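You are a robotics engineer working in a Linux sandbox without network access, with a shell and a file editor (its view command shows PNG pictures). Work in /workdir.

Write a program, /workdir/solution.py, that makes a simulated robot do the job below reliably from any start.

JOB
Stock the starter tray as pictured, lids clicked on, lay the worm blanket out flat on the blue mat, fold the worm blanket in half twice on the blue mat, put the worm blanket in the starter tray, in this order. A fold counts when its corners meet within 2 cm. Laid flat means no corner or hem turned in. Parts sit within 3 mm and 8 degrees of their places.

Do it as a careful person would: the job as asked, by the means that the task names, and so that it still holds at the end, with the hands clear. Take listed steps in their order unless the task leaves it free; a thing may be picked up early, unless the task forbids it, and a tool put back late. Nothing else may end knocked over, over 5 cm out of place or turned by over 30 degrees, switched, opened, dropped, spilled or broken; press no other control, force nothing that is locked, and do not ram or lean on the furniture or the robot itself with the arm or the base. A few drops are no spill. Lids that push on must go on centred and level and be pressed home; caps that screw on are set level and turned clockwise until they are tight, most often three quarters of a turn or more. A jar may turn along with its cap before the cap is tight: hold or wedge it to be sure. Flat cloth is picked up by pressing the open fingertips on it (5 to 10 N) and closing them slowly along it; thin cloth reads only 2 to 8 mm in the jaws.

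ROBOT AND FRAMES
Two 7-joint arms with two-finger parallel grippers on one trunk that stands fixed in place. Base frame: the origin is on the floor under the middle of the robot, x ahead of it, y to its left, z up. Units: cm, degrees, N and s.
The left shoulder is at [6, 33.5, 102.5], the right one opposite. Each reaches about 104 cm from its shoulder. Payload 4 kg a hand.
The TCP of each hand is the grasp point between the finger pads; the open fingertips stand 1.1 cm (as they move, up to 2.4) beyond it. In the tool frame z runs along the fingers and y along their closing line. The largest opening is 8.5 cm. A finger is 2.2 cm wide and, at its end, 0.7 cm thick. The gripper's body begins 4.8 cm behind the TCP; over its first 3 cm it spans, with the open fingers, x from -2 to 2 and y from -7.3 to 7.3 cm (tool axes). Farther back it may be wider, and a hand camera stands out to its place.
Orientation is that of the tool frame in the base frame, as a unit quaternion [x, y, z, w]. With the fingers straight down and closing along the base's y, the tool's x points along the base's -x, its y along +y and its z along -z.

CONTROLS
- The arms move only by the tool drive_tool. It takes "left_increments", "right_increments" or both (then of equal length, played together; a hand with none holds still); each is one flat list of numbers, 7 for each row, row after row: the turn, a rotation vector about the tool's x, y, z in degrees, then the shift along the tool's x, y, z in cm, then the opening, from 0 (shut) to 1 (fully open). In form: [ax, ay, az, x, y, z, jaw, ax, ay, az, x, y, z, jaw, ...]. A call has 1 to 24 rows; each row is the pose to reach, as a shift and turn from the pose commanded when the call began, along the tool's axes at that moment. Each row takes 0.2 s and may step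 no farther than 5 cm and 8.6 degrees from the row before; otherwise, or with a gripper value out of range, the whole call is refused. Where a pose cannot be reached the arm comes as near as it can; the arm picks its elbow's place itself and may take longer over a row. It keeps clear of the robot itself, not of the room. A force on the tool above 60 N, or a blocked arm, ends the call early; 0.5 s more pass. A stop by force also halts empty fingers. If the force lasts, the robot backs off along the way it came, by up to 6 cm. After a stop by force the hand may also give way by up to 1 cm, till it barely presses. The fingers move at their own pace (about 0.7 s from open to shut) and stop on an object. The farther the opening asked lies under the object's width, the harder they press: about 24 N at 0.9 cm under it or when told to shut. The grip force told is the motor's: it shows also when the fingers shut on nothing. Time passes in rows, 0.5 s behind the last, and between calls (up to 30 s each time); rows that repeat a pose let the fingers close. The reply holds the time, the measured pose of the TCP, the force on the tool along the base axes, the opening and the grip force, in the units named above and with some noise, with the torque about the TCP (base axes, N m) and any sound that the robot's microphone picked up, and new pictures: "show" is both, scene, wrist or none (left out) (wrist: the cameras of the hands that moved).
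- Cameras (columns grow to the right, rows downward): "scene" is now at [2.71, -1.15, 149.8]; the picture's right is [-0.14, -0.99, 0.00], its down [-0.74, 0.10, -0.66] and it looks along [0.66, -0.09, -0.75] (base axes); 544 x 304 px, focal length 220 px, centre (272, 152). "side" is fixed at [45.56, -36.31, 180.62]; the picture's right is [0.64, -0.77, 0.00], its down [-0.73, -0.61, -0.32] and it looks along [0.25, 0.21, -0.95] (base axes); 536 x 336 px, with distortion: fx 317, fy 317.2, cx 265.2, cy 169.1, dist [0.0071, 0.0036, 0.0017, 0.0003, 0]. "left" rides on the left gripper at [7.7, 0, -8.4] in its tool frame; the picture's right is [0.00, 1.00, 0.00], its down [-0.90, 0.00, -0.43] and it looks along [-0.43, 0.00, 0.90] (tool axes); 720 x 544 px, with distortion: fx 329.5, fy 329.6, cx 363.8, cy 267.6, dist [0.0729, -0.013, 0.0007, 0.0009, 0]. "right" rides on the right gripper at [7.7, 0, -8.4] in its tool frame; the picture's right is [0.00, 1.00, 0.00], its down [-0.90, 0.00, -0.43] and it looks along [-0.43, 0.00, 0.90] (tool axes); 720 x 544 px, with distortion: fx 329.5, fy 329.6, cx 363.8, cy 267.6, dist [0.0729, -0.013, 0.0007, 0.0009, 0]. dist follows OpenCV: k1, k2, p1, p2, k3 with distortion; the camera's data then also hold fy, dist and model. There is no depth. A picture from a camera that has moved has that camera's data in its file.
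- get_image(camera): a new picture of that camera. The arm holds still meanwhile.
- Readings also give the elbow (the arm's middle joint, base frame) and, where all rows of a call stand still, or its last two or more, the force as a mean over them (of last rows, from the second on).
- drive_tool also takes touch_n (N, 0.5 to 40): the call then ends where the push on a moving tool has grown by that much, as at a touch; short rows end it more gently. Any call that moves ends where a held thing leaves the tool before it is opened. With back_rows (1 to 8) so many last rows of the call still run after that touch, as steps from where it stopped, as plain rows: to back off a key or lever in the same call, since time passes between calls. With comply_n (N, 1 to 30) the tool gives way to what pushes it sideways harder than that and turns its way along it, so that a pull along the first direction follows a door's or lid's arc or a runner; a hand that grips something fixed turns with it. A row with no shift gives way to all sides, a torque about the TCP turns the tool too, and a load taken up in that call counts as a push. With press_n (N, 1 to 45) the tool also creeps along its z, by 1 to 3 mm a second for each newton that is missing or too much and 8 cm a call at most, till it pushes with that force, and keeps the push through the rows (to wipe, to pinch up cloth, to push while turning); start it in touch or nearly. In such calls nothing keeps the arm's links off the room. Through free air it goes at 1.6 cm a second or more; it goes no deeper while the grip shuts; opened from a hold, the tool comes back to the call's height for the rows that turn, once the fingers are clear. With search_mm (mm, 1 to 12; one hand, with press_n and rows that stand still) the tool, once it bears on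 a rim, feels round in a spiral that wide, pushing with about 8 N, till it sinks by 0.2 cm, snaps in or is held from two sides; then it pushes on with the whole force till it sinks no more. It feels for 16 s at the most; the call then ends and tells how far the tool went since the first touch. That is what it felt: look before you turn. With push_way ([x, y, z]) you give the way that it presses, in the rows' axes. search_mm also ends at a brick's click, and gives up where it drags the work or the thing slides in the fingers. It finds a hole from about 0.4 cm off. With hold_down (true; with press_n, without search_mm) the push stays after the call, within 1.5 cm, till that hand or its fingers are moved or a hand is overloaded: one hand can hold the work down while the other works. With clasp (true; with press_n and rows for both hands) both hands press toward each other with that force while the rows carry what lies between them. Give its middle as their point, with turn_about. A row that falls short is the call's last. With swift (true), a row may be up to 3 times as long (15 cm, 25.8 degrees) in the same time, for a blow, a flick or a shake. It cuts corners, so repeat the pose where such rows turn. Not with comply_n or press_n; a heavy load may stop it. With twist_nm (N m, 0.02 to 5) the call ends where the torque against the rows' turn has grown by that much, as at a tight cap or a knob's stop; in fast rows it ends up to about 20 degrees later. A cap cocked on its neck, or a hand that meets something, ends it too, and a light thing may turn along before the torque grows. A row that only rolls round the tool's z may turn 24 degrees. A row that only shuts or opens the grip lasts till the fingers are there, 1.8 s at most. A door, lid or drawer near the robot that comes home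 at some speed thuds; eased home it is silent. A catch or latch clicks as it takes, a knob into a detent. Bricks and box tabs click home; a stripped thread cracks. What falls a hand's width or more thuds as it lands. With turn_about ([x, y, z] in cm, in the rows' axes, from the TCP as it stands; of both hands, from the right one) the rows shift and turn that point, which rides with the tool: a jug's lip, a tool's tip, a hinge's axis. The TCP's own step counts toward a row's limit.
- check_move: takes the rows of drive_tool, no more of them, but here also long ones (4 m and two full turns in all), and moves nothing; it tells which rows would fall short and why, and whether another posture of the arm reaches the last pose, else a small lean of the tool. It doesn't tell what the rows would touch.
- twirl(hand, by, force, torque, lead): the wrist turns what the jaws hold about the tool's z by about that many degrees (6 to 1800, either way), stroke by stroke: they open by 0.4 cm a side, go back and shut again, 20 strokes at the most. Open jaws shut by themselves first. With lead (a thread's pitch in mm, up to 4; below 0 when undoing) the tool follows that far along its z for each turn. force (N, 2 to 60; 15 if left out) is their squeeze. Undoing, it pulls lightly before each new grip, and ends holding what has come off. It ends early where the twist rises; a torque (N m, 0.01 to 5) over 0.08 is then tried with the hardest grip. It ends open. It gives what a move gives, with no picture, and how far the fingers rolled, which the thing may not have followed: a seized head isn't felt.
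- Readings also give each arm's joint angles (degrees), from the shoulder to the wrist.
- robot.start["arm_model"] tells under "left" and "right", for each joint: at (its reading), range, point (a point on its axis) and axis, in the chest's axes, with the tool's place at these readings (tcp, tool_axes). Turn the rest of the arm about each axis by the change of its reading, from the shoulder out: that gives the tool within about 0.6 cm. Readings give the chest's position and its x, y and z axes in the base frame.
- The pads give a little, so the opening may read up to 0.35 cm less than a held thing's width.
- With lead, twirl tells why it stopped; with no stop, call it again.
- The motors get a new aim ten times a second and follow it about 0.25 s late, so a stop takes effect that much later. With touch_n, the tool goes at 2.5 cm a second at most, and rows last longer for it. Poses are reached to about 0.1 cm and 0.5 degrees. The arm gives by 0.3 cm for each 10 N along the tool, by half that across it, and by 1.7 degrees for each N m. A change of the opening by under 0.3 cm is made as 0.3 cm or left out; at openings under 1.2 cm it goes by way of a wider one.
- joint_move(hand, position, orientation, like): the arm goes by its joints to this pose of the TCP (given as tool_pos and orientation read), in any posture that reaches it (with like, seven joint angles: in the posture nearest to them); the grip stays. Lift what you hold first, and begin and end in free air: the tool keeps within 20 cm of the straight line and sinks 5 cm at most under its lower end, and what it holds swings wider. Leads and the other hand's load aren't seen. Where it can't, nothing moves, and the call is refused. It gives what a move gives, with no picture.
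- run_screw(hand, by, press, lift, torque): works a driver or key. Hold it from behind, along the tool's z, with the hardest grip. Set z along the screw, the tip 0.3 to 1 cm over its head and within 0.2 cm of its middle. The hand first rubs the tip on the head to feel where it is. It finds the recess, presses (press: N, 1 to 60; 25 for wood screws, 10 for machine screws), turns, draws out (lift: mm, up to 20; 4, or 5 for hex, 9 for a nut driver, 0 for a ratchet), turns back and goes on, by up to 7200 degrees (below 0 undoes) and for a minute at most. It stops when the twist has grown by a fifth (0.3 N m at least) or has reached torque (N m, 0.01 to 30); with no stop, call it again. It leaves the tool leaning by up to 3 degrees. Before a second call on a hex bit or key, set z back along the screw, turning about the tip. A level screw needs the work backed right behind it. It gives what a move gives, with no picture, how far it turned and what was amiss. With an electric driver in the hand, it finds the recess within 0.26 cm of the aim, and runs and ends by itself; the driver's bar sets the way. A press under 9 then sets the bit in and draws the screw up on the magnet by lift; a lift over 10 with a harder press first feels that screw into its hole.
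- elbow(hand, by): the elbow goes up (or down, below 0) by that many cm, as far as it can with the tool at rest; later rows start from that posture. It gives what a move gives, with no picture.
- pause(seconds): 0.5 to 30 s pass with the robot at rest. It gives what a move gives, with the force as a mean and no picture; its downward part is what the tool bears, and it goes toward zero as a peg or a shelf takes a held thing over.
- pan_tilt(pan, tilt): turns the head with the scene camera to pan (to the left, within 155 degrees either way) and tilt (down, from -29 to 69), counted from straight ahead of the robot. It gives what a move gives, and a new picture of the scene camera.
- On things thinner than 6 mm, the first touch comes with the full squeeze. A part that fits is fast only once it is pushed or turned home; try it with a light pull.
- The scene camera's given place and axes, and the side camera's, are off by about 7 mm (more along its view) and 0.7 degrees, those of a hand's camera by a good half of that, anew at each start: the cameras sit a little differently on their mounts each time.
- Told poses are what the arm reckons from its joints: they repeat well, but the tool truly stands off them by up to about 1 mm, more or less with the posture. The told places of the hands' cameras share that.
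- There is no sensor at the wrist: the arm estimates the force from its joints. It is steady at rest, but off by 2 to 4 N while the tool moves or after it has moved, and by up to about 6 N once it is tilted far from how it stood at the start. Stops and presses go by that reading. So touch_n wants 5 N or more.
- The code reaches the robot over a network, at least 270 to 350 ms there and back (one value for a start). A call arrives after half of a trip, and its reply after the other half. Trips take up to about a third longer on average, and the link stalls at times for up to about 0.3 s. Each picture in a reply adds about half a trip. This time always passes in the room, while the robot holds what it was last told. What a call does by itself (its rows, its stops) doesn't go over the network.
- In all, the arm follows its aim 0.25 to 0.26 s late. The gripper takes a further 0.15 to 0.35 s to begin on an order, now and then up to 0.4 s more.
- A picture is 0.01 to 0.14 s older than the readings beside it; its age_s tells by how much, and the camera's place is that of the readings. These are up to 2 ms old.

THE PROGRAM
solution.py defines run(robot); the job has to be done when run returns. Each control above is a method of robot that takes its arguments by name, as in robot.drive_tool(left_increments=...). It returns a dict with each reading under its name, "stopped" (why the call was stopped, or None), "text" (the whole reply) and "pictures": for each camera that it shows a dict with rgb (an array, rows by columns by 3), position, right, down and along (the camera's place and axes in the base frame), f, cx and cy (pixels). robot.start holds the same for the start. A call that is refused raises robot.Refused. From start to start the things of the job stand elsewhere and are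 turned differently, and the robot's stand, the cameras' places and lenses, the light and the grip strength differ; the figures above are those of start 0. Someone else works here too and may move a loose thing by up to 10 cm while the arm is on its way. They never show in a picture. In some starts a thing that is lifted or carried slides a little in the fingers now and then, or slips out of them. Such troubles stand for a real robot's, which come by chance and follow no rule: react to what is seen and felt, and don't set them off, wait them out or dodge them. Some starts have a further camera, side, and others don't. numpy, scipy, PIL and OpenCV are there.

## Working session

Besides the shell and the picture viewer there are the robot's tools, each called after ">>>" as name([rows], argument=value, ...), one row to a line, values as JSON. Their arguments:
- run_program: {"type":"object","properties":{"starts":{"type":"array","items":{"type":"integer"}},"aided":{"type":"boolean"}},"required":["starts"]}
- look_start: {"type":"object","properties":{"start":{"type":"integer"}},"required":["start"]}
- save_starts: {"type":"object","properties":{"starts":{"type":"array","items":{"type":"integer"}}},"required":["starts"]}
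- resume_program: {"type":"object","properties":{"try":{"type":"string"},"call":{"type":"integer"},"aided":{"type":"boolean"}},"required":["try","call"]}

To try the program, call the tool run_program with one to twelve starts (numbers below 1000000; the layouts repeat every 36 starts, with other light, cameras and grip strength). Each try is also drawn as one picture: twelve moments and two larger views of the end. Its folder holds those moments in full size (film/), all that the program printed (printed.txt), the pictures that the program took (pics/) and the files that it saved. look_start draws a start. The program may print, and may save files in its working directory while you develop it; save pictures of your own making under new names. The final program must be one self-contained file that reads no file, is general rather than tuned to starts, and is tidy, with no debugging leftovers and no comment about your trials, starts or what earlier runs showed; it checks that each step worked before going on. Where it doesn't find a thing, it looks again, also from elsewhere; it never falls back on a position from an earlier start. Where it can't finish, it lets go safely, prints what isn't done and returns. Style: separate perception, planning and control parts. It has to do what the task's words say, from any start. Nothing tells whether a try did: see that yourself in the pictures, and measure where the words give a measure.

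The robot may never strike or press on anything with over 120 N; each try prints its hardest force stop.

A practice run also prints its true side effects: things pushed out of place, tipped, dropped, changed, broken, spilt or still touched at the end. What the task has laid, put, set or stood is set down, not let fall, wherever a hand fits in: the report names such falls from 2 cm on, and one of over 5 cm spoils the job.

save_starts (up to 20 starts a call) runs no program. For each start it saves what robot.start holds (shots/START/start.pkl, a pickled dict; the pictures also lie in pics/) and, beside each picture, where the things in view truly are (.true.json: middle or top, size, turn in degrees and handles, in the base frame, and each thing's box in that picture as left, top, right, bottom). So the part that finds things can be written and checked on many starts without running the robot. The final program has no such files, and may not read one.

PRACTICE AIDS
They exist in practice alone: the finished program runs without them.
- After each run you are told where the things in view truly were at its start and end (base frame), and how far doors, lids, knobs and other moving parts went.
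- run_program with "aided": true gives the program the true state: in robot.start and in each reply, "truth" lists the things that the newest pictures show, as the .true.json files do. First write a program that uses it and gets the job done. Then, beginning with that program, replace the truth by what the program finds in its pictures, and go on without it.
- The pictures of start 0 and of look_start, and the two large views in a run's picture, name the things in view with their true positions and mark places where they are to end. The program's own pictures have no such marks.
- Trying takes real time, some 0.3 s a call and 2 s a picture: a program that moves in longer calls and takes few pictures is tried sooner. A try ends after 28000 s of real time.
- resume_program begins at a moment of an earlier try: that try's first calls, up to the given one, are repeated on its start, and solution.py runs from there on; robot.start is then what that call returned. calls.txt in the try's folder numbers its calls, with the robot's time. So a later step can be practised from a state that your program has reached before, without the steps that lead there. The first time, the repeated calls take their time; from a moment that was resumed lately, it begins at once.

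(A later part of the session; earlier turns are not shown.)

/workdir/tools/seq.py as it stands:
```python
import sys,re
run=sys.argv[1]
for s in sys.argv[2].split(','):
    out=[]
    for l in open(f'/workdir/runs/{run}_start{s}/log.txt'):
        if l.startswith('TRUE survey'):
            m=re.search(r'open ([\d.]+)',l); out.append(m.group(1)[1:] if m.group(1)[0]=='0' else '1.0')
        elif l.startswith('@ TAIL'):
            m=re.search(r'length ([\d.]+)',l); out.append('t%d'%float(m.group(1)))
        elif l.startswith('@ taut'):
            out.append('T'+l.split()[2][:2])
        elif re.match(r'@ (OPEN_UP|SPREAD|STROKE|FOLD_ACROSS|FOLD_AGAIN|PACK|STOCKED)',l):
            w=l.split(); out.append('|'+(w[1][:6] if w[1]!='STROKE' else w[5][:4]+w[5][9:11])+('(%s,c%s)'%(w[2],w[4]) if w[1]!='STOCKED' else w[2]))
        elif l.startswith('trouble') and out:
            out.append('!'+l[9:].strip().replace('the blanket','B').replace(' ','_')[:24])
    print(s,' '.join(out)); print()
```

```bash
cd /workdir; cat exp/v35.py; cat src/70_blanket.py; cat src/90_run.py
```

```text
import random
def main(robot):
    rng=random.Random(int(100*robot.start["left_tool_pos"][0])+35); G=globals()
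    Stocker.stock=(lambda s:s.find_tray()) if 'mock' not in __import__('os').getcwd() else Stocker.stock
    pu=G['plan_unrolling']
    def varied(*a):
        G['UNDER'],G['AFTER']=('A',2.2) if a[4] else rng.choice([('B',2.2),('B',1.0),('A',1.0)]); log('@ VAR',UNDER,AFTER,a[4]); return pu(*a)
    G['plan_unrolling']=varied
    def pat(s):
        sh=s.expect_packet(s.survey()); log('@ PAT'); _kind[0]='pat______'
        s.stroke({'left':Stroke(sh.frame[0]+1.9*sh.corners[0].inward,np.zeros(2),0)})
    if 'mock' not in __import__('os').getcwd(): watch(Folder,'pack',before=pat)
    watch(Folder,'lay',before=lambda s,l:s.done==2 and [s.arms.look(h,close=True) for h in HANDS])
    t=Trace(robot); _run(t); note(t.arms,'END')
    while t.folder.done==4 and 'mock' not in __import__('os').getcwd():
        t.folder.done=t.folder.openings=t.folder.body=0; t.folder.work(); log('done'); note(t.arms,'END')
# ======================================================================== the job: the blanket

HOVER = 4.0             # height of the toes for a close look
PATIENCE = 3000         # seconds after which the blanket is not laid out again


class ClothHands:
    """Looking at the blanket, taking it and laying it down."""

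    MAT_AREA = (45, 100, -25, 45)
    SURVEYS = {"left": (((63, 11, 109), 0, 15), ((56, 11, 116), 0, 25)),
               "right": (((62, 3, 106), 20, 20), ((56, 0, 114), 20, 28))}

    def __init__(self, arms, stocker):
        self.arms = arms
        self.stocker = stocker
        self.mat = None
        self.misses = []

    @property
    def finder(self):
        return BlanketFinder(self.mat, self.stocker.rings)

    @property
    def site(self):
        stocker = self.stocker
        return Site(self.mat, posts(stocker.rings, stocker.table) + stocker.seated_parts(), self.misses)

    def view_from(self, hand, tcp, yaw, pitch):
        self.arms.go(hand, tcp, hand_axes(yaw, pitch), FULL_OPEN)
        return self.arms.look(hand)

    def find_mat(self):
        """Find the mat with the right camera, and by its border the seat of the left one."""
        views = {}
        for hand in reversed(HANDS):
            self.arms.rest(OTHER[hand])
            views[hand] = [self.view_from(hand, *spot) for spot in self.SURVEYS[hand]]
        for view in views["right"] + views["left"]:
            mat = find_mat(view, self.stocker.table + MAT_THICK, self.MAT_AREA)
            seated = mat and seat_on_mat(mat, views["right"], views["left"])
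            if seated:
                self.mat, self.arms.mount["left"] = seated
                return
        raise Trouble("the blue mat was not found")

    def survey(self):
        """The outline on the mat, or None."""
        self.arms.rest("right")
        for spot in self.SURVEYS["left"]:
            outline = self.finder.outline(self.view_from("left", *spot))
            if outline:
                return outline
        return None

    def survey_bay(self):
        """The outline in the tray, or None. The hand stays before the tray, so as not to shade it."""
        self.arms.rest("left")
        middle, along, inward = tray_frame(self.stocker.rings)
        before = xyz(middle + 16 * inward - 16 * along, self.mat.z + 26)
        return self.finder.packet(self.view_from("right", before, 0, 33))

    def approach(self, pinches):
        return {hand: [pinch.pose(self.mat.z + up) for up in (14, HOVER)] for hand, pinch in pinches.items()}

    def aim(self, pinches):
        """Hover over the places and correct each by a close look."""
        arms = self.arms
        arms.move(self.approach(pinches))
        for hand, pinch in pinches.items():
            if dist(arms.tcp(hand), pinch.pose(self.mat.z + HOVER)[0]) > 2:
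                self.missed(pinch, "a place on the blanket is out of reach")
            if pinch.kind != "middle":
                sideways = [np.sign(pinch.aside) * square(pinch.inward)] * (pinch.kind == "corner")
                find = {"tip": self.finder.tip, "edge": self.finder.edge, "corner": self.finder.corner}[pinch.kind]
                place = find(arms.look(hand, close=True), pinch.place, pinch.inward, *sideways)
                if place is None:
                    self.missed(pinch, "the blanket is not where it was seen")
                pinch.place = place

    def missed(self, pinch, why):
        self.misses.append(pinch.place)
        raise Trouble(why)

    def touch_down(self, pinches):
        self.arms.move({hand: [pinch.pose(self.mat.z + up) for up in (2.5, 0.7)] for hand, pinch in pinches.items()},
                       step=1.2, touch_n=10)
        self.arms.press_down(pinches, max(pinch.force for pinch in pinches.values()), 8)

    def close_on(self, pinches):
        """Close the fingers, which stand on the blanket, and lift it a little."""
        shifts = {hand: pinch.shift * pinch.inward for hand, pinch in pinches.items()}
        force = max(pinch.force for pinch in pinches.values())
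        attempt(lambda: self.arms.slide(shifts, force, jaw=0, least_rows=8, hold=3), 2)
        self.arms.rise(pinches, 0.9, hold=3)
        for hand, pinch in pinches.items():
            if not pinch.catch[0] < self.arms.width(hand) < pinch.catch[1]:
                self.unpinch(pinches)
                self.missed(pinch, "the fingers did not catch the blanket as they should")
        self.misses.clear()

    def take(self, pinches):
        self.aim(pinches)
        self.touch_down(pinches)
        self.close_on(pinches)

    def holds(self, hand):
        return self.arms.jaw[hand] < 1 and self.arms.width(hand) > CAUGHT

    def check_held(self, hands):
        if not all(self.holds(hand) for hand in hands):
            raise Trouble("the blanket slipped out of the fingers")

    def let_go(self, hands, away=(0, 0)):
        self.arms.shift({hand: xyz(away, 0.6) for hand in hands}, jaw=3.4, least_rows=5, hold=1)
        self.arms.rise(hands, 11, step=2.5)

    def unpinch(self, hands):
        """Open the fingers while they press on the blanket, which draws out the ridge between them."""
        self.arms.press_down(hands, PRESS - 1, 7)
        self.arms.press_down(hands, PRESS - 2, 8, jaw=4.6)
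        self.arms.rise(hands, 11, step=2.5)

    def stroke(self, strokes):
        arms = self.arms
        arms.rest(*(hand for hand in HANDS if hand not in strokes))
        arms.move({hand: [stroke.pose(hand, self.mat.z + up) for up in (13, 3.2, 1.5)]
                   for hand, stroke in strokes.items()}, hold=1)
        arms.press_down(strokes, PRESS - 1, 8)
        arms.slide({hand: stroke.shift for hand, stroke in strokes.items()}, PRESS - 2, step=0.45, hold=1)
        arms.move({hand: [(arms.tcp(hand) + up * UP, None, None) for up in (1.5, 11)] for hand in strokes}, step=3)

    def held_bar(self):
        return Bar.between({hand: self.arms.toe(hand) for hand in HANDS})

    def held_yaws(self):
        return {hand: self.arms.yaw(hand) - self.held_bar().angle for hand in HANDS}

    def tauten(self, middle, longest, pitches=(LEAN, LEAN)):
        """Lift the blanket to middle and move the hands apart till it is taut between them."""
        held, yaws = self.held_bar(), self.held_yaws()
        slack = Bar(middle, self.mat.angle + 90, min(held.span, longest - 3))
        self.arms.move(bar_paths([held, slack], yaws, pitches), step=3, hold=2)
        apart = {hand: xyz(SIDE[hand] * way(slack.angle), 0) for hand in HANDS}
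        if self.arms.shift({hand: (longest - slack.span) / 2 * apart[hand] for hand in HANDS}, step=0.35, touch_n=6):
            self.arms.shift({hand: -0.3 * apart[hand] for hand in HANDS})
        self.check_held(HANDS)

    def lay(self, laying):
        yaws = self.held_yaws()
        lifting = [self.held_bar()] + laying.lifting + laying.lowering[:1]
        self.arms.move(bar_paths(lifting, yaws, laying.pitches), step=1.35 * laying.step, hold=4)
        self.check_held(HANDS)
        self.arms.move(bar_paths(laying.lowering, yaws, laying.pitches), step=laying.step)

    def bring_low(self, hands):
        """Bring what hangs in these hands down over the mat, each hand on its own side."""
        arms, z = self.arms, self.mat.z
        places = {hand: self.mat.at(-8, 10 * SIDE[hand] - 1) for hand in hands}
        high = max(z + 10, *(arms.toe(hand)[2] for hand in hands))
        arms.move({hand: [toe_pose(hand, xyz(place, up), -SIDE[hand] * 45, 25) for up in (high, z + 2.5)]
                   for hand, place in places.items()}, step=3.5)

    def back_off(self):
        """After trouble: lay down what still hangs in the fingers, and take the hands away."""
        arms = self.arms
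        for hand in HANDS:
            if not self.holds(hand) or arms.toe(hand)[2] < self.mat.z + 4:
                arms.grip([hand], max(arms.jaw[hand], 3.8), least_rows=3)
        holding = [hand for hand in HANDS if self.holds(hand)]
        for hand in HANDS:
            if hand not in holding:
                arms.go(hand, xyz(arms.tcp(hand), max(arms.tcp(hand)[2], self.mat.z + 15)), step=3)
                arms.rest(hand)
        if holding:
            self.bring_low(holding)
            self.let_go(holding)
            arms.rest(*holding)


class Folder(ClothHands):
    """Lays the blanket out, folds it and packs it."""

    STEPS = ("laying the blanket out flat", "the first fold", "the second fold", "putting the blanket in the tray")

    def __init__(self, arms, stocker):
        super().__init__(arms, stocker)
        self.done = 0           # steps that hold so far
        self.openings = 0       # in all
        self.clings = False     # the layers have not come apart of late
        self.doubled = False    # the blanket lies as an opening has left it
        self.spreads = 0        # since the last opening
        self.effort = 0         # smoothing strokes since then
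        self.body = 0           # as the blanket was last spread
        self.strokes = 0        # since then
        self.unrollings = 0     # among them
        self.wipes = []         # the present series, as (pair of corners, cover before)
        self.sheet = None       # as last seen

    @property
    def leeway(self):
        """The checks are stricter than the job asks while there is time to do a step again."""
        return np.interp(self.arms.time, (PATIENCE - 1200, PATIENCE), (1, 1.35))

    # ---- laying out

    def show_tail(self, hand):
        """Let the blanket hang from one hand and trail over the mat.

        Returns its lowest point, and about how far that is from the fingers along the cloth.
        """
        arms, free = self.arms, OTHER[hand]
        for height in (28, 14):
            arms.rest(free)
            lifting, drawing = plan_strip(hand, self.mat, height)
            arms.move({hand: [(arms.tcp(hand) + 12 * UP, None, None)] + lifting}, step=4, hold=2)
            self.check_held([hand])
            arms.move(drawing, step=2.5)
            strip = self.finder.outline(arms.look(free))
            if strip:
                tail = strip.outermost(self.mat.angle + 90 * SIDE[free])
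                trail = SIDE[hand] * (arms.toe(hand)[1] - tail.place[1])
                if trail > 14:
                    return tail, height + trail - 7
        raise Trouble("the blanket's lowest point was not found")

    def take_tail(self, hand):
        """Take the lowest point of what hangs from the other hand. Returns how far the two holds are apart."""
        for _ in range(2):
            tail, length = self.show_tail(OTHER[hand])
            pinch = plan_tail_pinch(hand, tail, self.site)
            if pinch is None:
                break
            try:
                self.take({hand: pinch})
                return length
            except Trouble:
                self.let_go([hand])
        raise Trouble("the blanket's lowest point could not be taken")

    def take_diagonal(self, hand):
        """Pass the blanket from hand to hand by its lowest point, till it is taut between opposite corners."""
        for needed in (39.3, 39.3, 38.5, 37):
            if self.take_tail(OTHER[hand]) > needed - 2:
                self.tauten(xyz(self.mat.at(-6, -3), self.mat.z + 22), 40.5)
                if self.held_bar().span > needed:
                    return
            self.bring_low(HANDS)
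            self.let_go([hand])
            hand = OTHER[hand]
        raise Trouble("two opposite corners were not found")

    def open_up(self, pinch):
        """Hang the blanket by its diagonal and lay it down doubled, which shows the other two corners."""
        if pinch is None:
            raise Trouble("the blanket lies where the fingers cannot take it")
        self.arms.rest(OTHER[pinch.hand])
        self.take({pinch.hand: pinch})
        self.openings += 1
        self.clings, self.doubled, self.spreads, self.effort, self.body = True, False, 0, 0, 0
        self.take_diagonal(pinch.hand)
        self.lay(plan_doubling(self.mat, self.held_bar()))
        self.let_go(HANDS)
        self.clings, self.doubled = False, True

    def spread(self, pinches, body):
        """Lift the blanket by a long hem and lay it out."""
        self.spreads += 1
        self.take(pinches)
        self.doubled, self.body, self.strokes, self.unrollings, self.wipes = False, body, 0, 0, []
        pitches = [pinches[hand].pitch for hand in HANDS]
        self.tauten(xyz(self.mat.at(-2, -1), self.mat.z + 18), LONG - 1.5, pitches)
        self.lay(plan_spreading(self.mat, self.held_bar(), body, pitches))
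        self.unpinch(HANDS)

    def smoothing(self, sheet, tolerance):
        """Strokes that wipe the slack out while that helps, then mend what is turned in; None after three mends."""
        cover, true = sheet.outline.cover, sheet.slack(FLAT) < tolerance
        place, dent = sheet.notch(sheet.lines if true else sheet.whole_lines())
        stalled = len(self.wipes) > 1 and cover < min(self.wipes[-1][1] + 0.025, 0.99)
        self.strokes, self.effort = self.strokes + 1, self.effort + 1
        if self.wipes and (true or stalled) and np.linalg.norm(dent) > 0.8 * tolerance:
            over = self.unrollings % 2 == 0 and sheet.outline.shadowed(place)
            self.wipes, self.unrollings = [], self.unrollings + 1
            return plan_unrolling(sheet.outline, self.mat, place, dent, over) if self.unrollings < 4 else None
        pair, strokes = plan_wipe(sheet, self.mat, self.wipes[-1][0] if self.wipes else None,
                                  AFTER if self.unrollings and not self.wipes else 2.2)
        self.wipes.append((pair, cover))
        return strokes

    def worth_smoothing(self, outline, misfit):
        """Strokes do for all but large faults, though a second spreading from a whole hem is quicker."""
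        if self.strokes:
            return self.strokes < 14 and self.unrollings < 4 and misfit < 12
        return misfit < (3.5 if self.spreads < 2 and outline.has_whole_hem() else 7.5)

    def on_mat(self, sheet):
        return abs(sheet.angle) < 15 and self.mat.margin(sheet.places).min() > 0

    def choose_hem(self, outline):
        """The best way to take a long hem that the arms can reach, or None."""
        hems = outline.outer_hems() if outline.cover > np.interp(self.spreads, (1, 4, 6), (0.6, 0.8, 0.97)) else []
        if self.doubled and self.spreads < 2 and not hems:
            hems = outline.upper_hems()
        plans = plan_hems(hems, outline, self.site, self.body)[:3]
        return next((plan for plan in plans if self.arms.can_move(self.approach(plan[0]))), None)

    def lay_flat(self):
        """Open the blanket up, spread it and smooth it, each as often as it takes."""
        while self.arms.time < PATIENCE:
            outline = self.survey()
            if outline is None:
                self.open_up(self.pinch_in_tray())
                continue
            sheet, tolerance = Sheet(outline), np.interp(self.effort, (6, 24), (0.75, 1.05)) * self.leeway
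            self.sheet, misfit = sheet, sheet.misfit(FLAT)
            if misfit < tolerance and outline.cover > 1 - 0.03 * tolerance and self.on_mat(sheet):
                return
            strokes = self.body and self.worth_smoothing(outline, misfit) and self.smoothing(sheet, tolerance)
            if strokes:
                self.stroke(strokes)
                continue
            hem = self.choose_hem(outline) if self.spreads < 8 else None
            if hem:
                self.spread(*hem)
            elif min(sheet.misfit(HALVED), sheet.misfit(QUARTERED)) < 3.5 and not self.doubled:
                self.open_up(plan_unfolding_pinch("left", sheet, self.site))
            else:
                self.open_up(plan_first_pinch(outline, self.site, not self.clings and self.openings % 3 < 2))
        raise Trouble("the blanket would not lie flat")

    def pinch_in_tray(self):
        outline = self.survey_bay()
        if outline is None:
            raise Trouble("the blanket was not found")
        return plan_unfolding_pinch("right", Sheet(outline), self.site)

    # ---- folding and packing

    def expect(self, outline, size, slack):
        """The blanket as the steps so far should have left it; otherwise they have to be done again."""
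        if outline is None or Sheet(outline).misfit(size) > slack:
            self.begin_anew("the blanket does not lie as it should")
        return Sheet(outline)

    def begin_anew(self, why):
        self.done, self.clings = 0, True
        raise Trouble(why)

    def dressed_half(self):
        """Draw the upper layer of the first fold onto the lower one till their corners meet. Returns the sheet."""
        for enough in (2.1, 1.9, 2.1, 2.4, 2.7):
            sheet = self.expect(self.survey(), HALVED, 4)
            gap, stroke = plan_dressing(sheet)
            if gap + sheet.misfit(HALVED) < enough:
                return self.expect(sheet.outline, HALVED, 1.6)
            self.stroke({nearer_hand(self.mat, stroke.place): stroke})
        self.begin_anew("the corners of the first fold would not meet")

    def fold_across(self):
        """Lift the blanket by its middle line, so that the halves hang together, and lay it down."""
        try:
            self.arms.go("left", xyz(self.mat.at(0.5, 4.5), self.mat.z + 28), hand_axes(0, 28))
            self.take(plan_first_fold(self.sheet))
            laying = plan_first_laying(self.mat, self.held_bar())
            self.lay(laying)
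        except Trouble as trouble:
            self.strokes, self.wipes = 0, []
            self.begin_anew(trouble)
        self.let_go(HANDS, -1.2 * laying.back)

    def bare_lower_hem(self, pinch):
        """Draw the upper hem back by the fingertips' front edge, till their toe stands over the lower layer.

        Where that comes along, both are pushed back, and the upper one is taken nearer to its edge.
        """
        arms, hand, drags = self.arms, pinch.hand, (1.8, 2.2)
        for drag in drags:
            pinch.depth = 1.25 - drag
            self.aim({hand: pinch})
            self.touch_down({hand: replace(pinch, force=7)})
            arms.slide({hand: drag * pinch.inward}, 5, step=0.35)
            lower = self.finder.edge(arms.look(hand, close=True), pinch.place + pinch.inward, pinch.inward)
            footing = 1.0 if lower is None else (arms.toe(hand)[:2] - lower) @ pinch.inward
            if footing > 0.55:
                return
            arms.slide({hand: (min(0.9 - footing, 1.4) if drag == drags[-1] else -drag) * pinch.inward}, 5, step=0.35)

    def take_both_hems(self, pinch):
        """Rock the fingertips onto the lower layer and pinch that; it bears the upper one, and so both draw in."""
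        arms, hand = self.arms, pinch.hand
        self.bare_lower_hem(pinch)
        toe = arms.toe(hand) + 2 * TOE[0] * -arms.axes(hand)[2, 0] * UP
        arms.move({hand: [toe_pose(hand, toe, pinch.yaw, pitch) for pitch in (4, 14, 24)]}, least_rows=3,
                  press_n=PRESS, push_way=(arms.axes(hand).T @ -UP).tolist())
        self.close_on({hand: pinch})
        arms.rise([hand], 1.3, hold=1)
        if self.finder.breadth(arms.look(hand, close=True), pinch.place, pinch.inward) > SHORT - 1:
            arms.rise([hand], -1.8)
            self.unpinch([hand])
            raise Trouble("the lower layer was not caught")

    def fold_again(self):
        """The same for the folded blanket, the other way across."""
        pinches = plan_second_fold(self.dressed_half())
        self.take_both_hems(pinches["left"])
        self.take({"right": pinches["right"]})
        laying = plan_second_laying(self.mat, self.held_bar())
        self.lay(laying)
        self.let_go(HANDS, -1.2 * laying.back)

    def expect_packet(self, outline):
        sheet = self.expect(outline, QUARTERED, 2.4 * self.leeway)
        if sheet.splay() > 2.2 * self.leeway:
            self.begin_anew("the corners of the folded blanket do not meet")
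        return sheet

    def pack(self):
        self.arms.rest("left")
        self.stocker.follow_tray()
        self.take(plan_packet_pinches(self.expect_packet(self.survey())))
        laying = plan_packing(self.stocker.rings, self.held_bar())
        self.lay(laying)
        self.let_go(HANDS, -0.8 * laying.back)
        self.expect_packet(self.survey_bay())

    def work(self):
        """Go through the steps. One that fails is tried again, and after a few failures all begins anew."""
        attempt(self.find_mat, 2)
        steps, failures = (self.lay_flat, self.fold_across, self.fold_again, self.pack), 0
        while self.done < len(steps):
            if self.arms.time > PATIENCE + 150 * self.done:
                raise Trouble("the blanket takes too long")
            try:
                steps[self.done]()
                self.done, failures = self.done + 1, 0
            except Trouble as trouble:
                print("trouble:", trouble)
                failures += 1
                self.done = self.done if failures < 4 else 0
                attempt(self.back_off, 3)
# ======================================================================== the whole job


def run(robot):
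    arms = Arms(robot)
    stocker = Stocker(arms)
    folder = Folder(arms, stocker)
    try:
        for hand in HANDS:
            arms.unwind(hand)
        stocker.stock()
        folder.work()
        arms.rest(*HANDS)
    except Trouble:
        missing = [f"the {colour} {shape.name}" for colour in KIT for shape in KIT[colour][stocker.filled[colour]:]]
        print("not done:", ", ".join(missing + list(Folder.STEPS[folder.done:])))
    else:
        print("done")
```

```bash
cd /workdir; python tools/seq.py 035 84,85,86,87,88,89,90,91,92,93,94,95 2>&1 | sed 's/(t\([0-9]*\),c[0-9]*)/\1/g' | cut -c1-1500
```

```text
84 .25 |OPEN_U54 t40 T40 .52 |SPREAD136 T30 .83 |wipe186 .9 |wipe201 .93 |wipe220 .94 |unro_u236 .85 |wipe250 .93 |wipe267 .98 |wipe282 1.0 |wipe298 .99 |FOLD_A313 |FOLD_A350 .51 !stopped_in_row_3_(left_h |FOLD_A404 .46 |dres406 .46 |dres418 .46 |dres429 .46 |dres441 .46 |dres452 !the_corners_of_the_first .46 |OPEN_U473 t37 T38 t47 T40 .55 |SPREAD594 T35 .86 |SPREAD648 !stopped_in_row_2_(left_h T35 .89 |wipe697 .96 |wipe713 .99 |unro_u730 .99 |wipe743 .99 |unro_u759 .98 |wipe771 1.0 |FOLD_A788 |FOLD_A825 .5 .26 |pat_913 |PACK922 .26 .26 .26 .26 |OPEN_U993 t42 T40 .54 |SPREAD1070 T34 .88 |SPREAD1126 !stopped_in_row_4_(left_h .86 |wipe1165 .93 |wipe1182

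85 .25 |OPEN_U55 t35 t48 T40 .57 |SPREAD173 T35 .94 |wipe229 .99 |FOLD_A245 |FOLD_A279 .51 .26 |pat_369 |PACK379 .26 !the_fingers_did_not_catc .24 |pat_430 |PACK440 .24 !the_fingers_did_not_catc .22 !B_does_not_lie_as_it_sho .22 |OPEN_U500 t33 t38 T40 .5 |SPREAD631 T33 !stopped_in_row_20_(right .71 |wipe693 .8 |wipe712 .87 |wipe731 .93 |wipe747 .94 |unro_u765 .84 |wipe780 .9 |wipe797 .91 |unro_u816 .69 |wipe832 .76 |wipe850 .77 |unro_u867 .57 |wipe885 .71 |wipe903 .72 |SPREAD920 !stopped_in_row_7_(right_ !stopped_in_row_7_(right_ .38 |OPEN_U958 t33 t43

86 .24 |OPEN_U52 t34 t36 t38 T19 t37 T40 .53 |SPREAD273 T30 .77 |wipe322 .86 |wipe339 .9 |wipe358 .92 |unro_u374 .79 |wipe391 .84 |wipe409 .91 |wipe428 .93 |wipe446 .94 |unro_u463 .84 |wipe478 .9 |wipe497 .96 |wipe515 .98 |unro_u531 .96 |wipe549 .96 |SPREAD566 !stopped_in_row_3_(left_h T35 .88 |wipe616 .96 |wipe632 1.0 |wipe649 1.0 |FOLD_A664 |FOLD_A701 .51 .26 |pat_776 |PACK786 .26 .26 .26 .26 |OPEN_U857 t21 t31 t42

87 .22 |OPEN_U53 t32 t38 T37 t42 T40 .56 |SPREAD224 T34 .89 |wipe273 .99 |unro_u289 .97 |wipe302 .98 |FOLD_A318 |FOLD_A355 .51 !the_fingers_did_not_catc |FOLD_A432 .46 |dres434 .46 |dres447 .46 |dres458 .46 |dres471 .46 |dres483 !the_corners_of_the_first .46 |OPEN_U503 t40 T40 .55 |SPREAD585 T33 .91 |wipe638 .99 |FOLD_A655 |FOLD_A691 .5 .27 |pat_769 |PACK778 .27 .26 .26 .26 |OPEN_U856 t38 T33 t36 t35 t44 T40

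88 .24 |OPEN_U51 t32 t45 T40 .54 |SPREAD175 T34 .89 |SPREAD222 !stopped_in_row_4_(right_ .87 |wipe260 .99 |unro_u276 .94 |wipe295 .98 |wipe312 .99 |unro_u328 .94 |wipe347 .97 |wipe364 .99 |wipe382 .99 |unro_u397 .93 |wipe416 .98 |SPREAD435 T36 .94 |wipe509 .98 |unro_u525 .96 |wipe538 .99 |unro_u553 .96 |wipe574 1.0 |FOLD_A594 |FOLD_A633 .52 .26 !the_corners_of_the_folde .26 |OPEN_U717 t42 T40 .49 |SPREAD786 T31 .72 |SPREAD850 T34 .86 |wipe905 .87 |wipe921 .97 |wipe940 .97 |unro_u957 .93 |wipe971 .97 |wipe987 .99 |unro_u1005 .98 |wipe1019 .99 |unro_u1037 .94 |wipe1051 .99 |FOLD_A1070 |FOLD_A1112 .51

89 .23 |OPEN_U53 t36 t38 T40 .55 |SPREAD176 T35 .85 |SPREAD228 T35 .91 |wipe286 .97 |wipe303 .99 |FOLD_A320 |FOLD_A360 .5 .26 |pat_443 |PACK453 .26 .25 .25 .25 |OPEN_U530 t38 T35 t39 T36 t36 t40 T40 .54 |SPREAD763 !stopped_in_row_2_(left_h T32 .83 |SPREAD816 T35 .82 |wipe873 .94 |wipe889 .98 |unro_o908 .91 |wipe928 .96 |unro_u944 .9 |wipe963 .98 |unro_o980 .92 |wipe998 .99 |SPREAD1014 T32 .91 |wipe1066 1.0 |FOLD_A1082

90 .22 |OPEN_U51 t37 T37 t46 T40 .56 |SPREAD185 T32 .85 |SPREAD238 T35 .88 |wipe284 .96 |unro_u299 .91 |wipe314 .96 |wipe332 1.0 |unro_u349 .99 |wipe363 1.0 |unro_u379 .97 |wipe392 .99 |SPREAD411 !stopped_in_row_4_(left_h .97 |SPREAD449 T32 .91 |wipe500 1.0 |unro_u518 .97 |wipe538 1.0 |FOLD_A556 |FOLD_A594 .51 .25 |pat_671 |PACK680 .26 !the_fingers_did_not_catc .24 |pat_739 |PACK748 .24 !the_fingers_did_not_catc .23 |pat_797 |PACK806 .23 !B_does_not_lie_as_it_sho .23 |OPEN_U827 !stopped_in_row_5_(left_h .24 |OPEN_U858 !stopped_in_row_9_(left_h !stopped_in_row_1_(left_h .25 |OPEN_U894 !stopped_in_row_13_(left_ .25 |OPEN_U928 !the_fingers_did_not_catc .25 |OPEN_U963 !stopped_in_row_16_(right .29 |OPEN_U1006 !the_fingers_did_not_catc .29 |OPEN_U1045 !the_fingers_did_not_catc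 .29 |OPEN_U1081 !the_fingers_did_not_catc

91 .23 |OPEN_U52 t41 T40 .52 |SPREAD134 T29 .7 |SPREAD187 !stopped_in_row_1_(left_h T27 .68 |SPREAD233 T27 .67 |OPEN_U283 !stopped_in_row_1_(left_h t26 t36 t35 t44 T38 .51 |OPEN_U514 t37 T40 .5 |OPEN_U597 t44 T40 .42 |SPREAD675 T33 .85 |SPREAD727 !stopped_in_row_3_(left_h T36 .89 |wipe784 .95 |wipe802 .99 |unro_u817 .96 |wipe838 1.0 |FOLD_A856 |FOLD_A894 .5 .26 !the_corners_of_the_folde .26 |OPEN_U995

92 .22 |OPEN_U52 t27 t35 t40 T40 .56 |SPREAD229 T28 .79 |SPREAD285 T35 .85 |wipe333 .96 |wipe348 1.0 |FOLD_A365 |FOLD_A397 .51 !stopped_in_row_4_(left_h .27 |pat_463 |PACK472 .27 !the_corners_of_the_folde .27 |OPEN_U493 !the_fingers_did_not_catc .26 |OPEN_U530 !stopped_in_row_7_(left_h t47 T40 .56 |SPREAD603 T35 .82 |SPREAD663 T35 .87 |wipe724 .94 |wipe739 .98 |unro_u757 .93 |wipe769 .97 |unro_u784 .94 |wipe796 .99 |unro_u813 .9 |wipe826 .96 |SPREAD842 !stopped_in_row_3_(left_h T35 .99 |wipe889 1.0 |FOLD_A905 |FOLD_A942 .5

93 .23 |OPEN_U50 t36 t45 T40 .54 |SPREAD168 T32 .9 |wipe224 .99 |FOLD_A240 |FOLD_A277 .5 .26 |pat_346 |PACK354 .26 .26 .26 .26 |OPEN_U432 t43 T40 .55 |SPREAD512 !the_fingers_did_not_catc .54 |SPREAD563 !stopped_in_row_2_(left_h T33 .81 |wipe620 .95 |wipe637 .99 |unro_u655 .96 |wipe668 1.0 |FOLD_A684 |FOLD_A722 .5 .25 |pat_805 |PACK815 .25 !the_corners_of_the_folde .25 |OPEN_U837 t42 T40 .54 |SPREAD916 !stopped_in_row_5_(left_h !the_fingers_did_not_catc .54 |SPREAD966 T32 .75 |wipe1020

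94 .22 |OPEN_U50 t37 t39 T40 .52 |SPREAD170 T31 .8 |SPREAD238 T35 .84 |wipe291 .96 |wipe307 1.0 |FOLD_A325 |FOLD_A364 .51 .26 |pat_438 |PACK448 .26 .26 .26 .26 |OPEN_U525 t38 !stopped_in_row_7_(left_h .27 |OPEN_U608 !the_fingers_did_not_catc .27 |OPEN_U648 t35 t39 T40 .56 |SPREAD787 T32 .88 |SPREAD848 T35 .91 |wipe911 .97 |wipe926 1.0 |FOLD_A942 |FOLD_A979 .53 |dres983 .51 |dres998 .5

95 .22 |OPEN_U50 t25 !stopped_in_row_3_(right_ t33 t47 T40 .56 |SPREAD223 !the_fingers_did_not_catc .56 |SPREAD270 T35 !B_slipped_out_of_the_fin .26 |OPEN_U320 t47 T40 .57 |SPREAD393 T33 .77 |SPREAD440 T35 .85 |wipe496 .94 |wipe512 .99 |FOLD_A530 |FOLD_A569 .5 .25 |pat_647 |PACK656 .24 !the_fingers_did_not_catc .25 !the_corners_of_the_folde .25 |OPEN_U722 !the_fingers_did_not_catc .25 |OPEN_U764 !the_fingers_did_not_catc .26 |OPEN_U797 t38 T40 .39 |OPEN_U866 t42 T40 .55 |SPREAD947 !stopped_in_row_7_(left_h .41 |OPEN_U992 !stopped_in_row_5_(left_h .41 |OPEN_U1030 !stopped_in_row_4_(right_ .41 |OPEN_U1062 !stopped_in_row_6_(right_ .43 |OPEN_U1100
```

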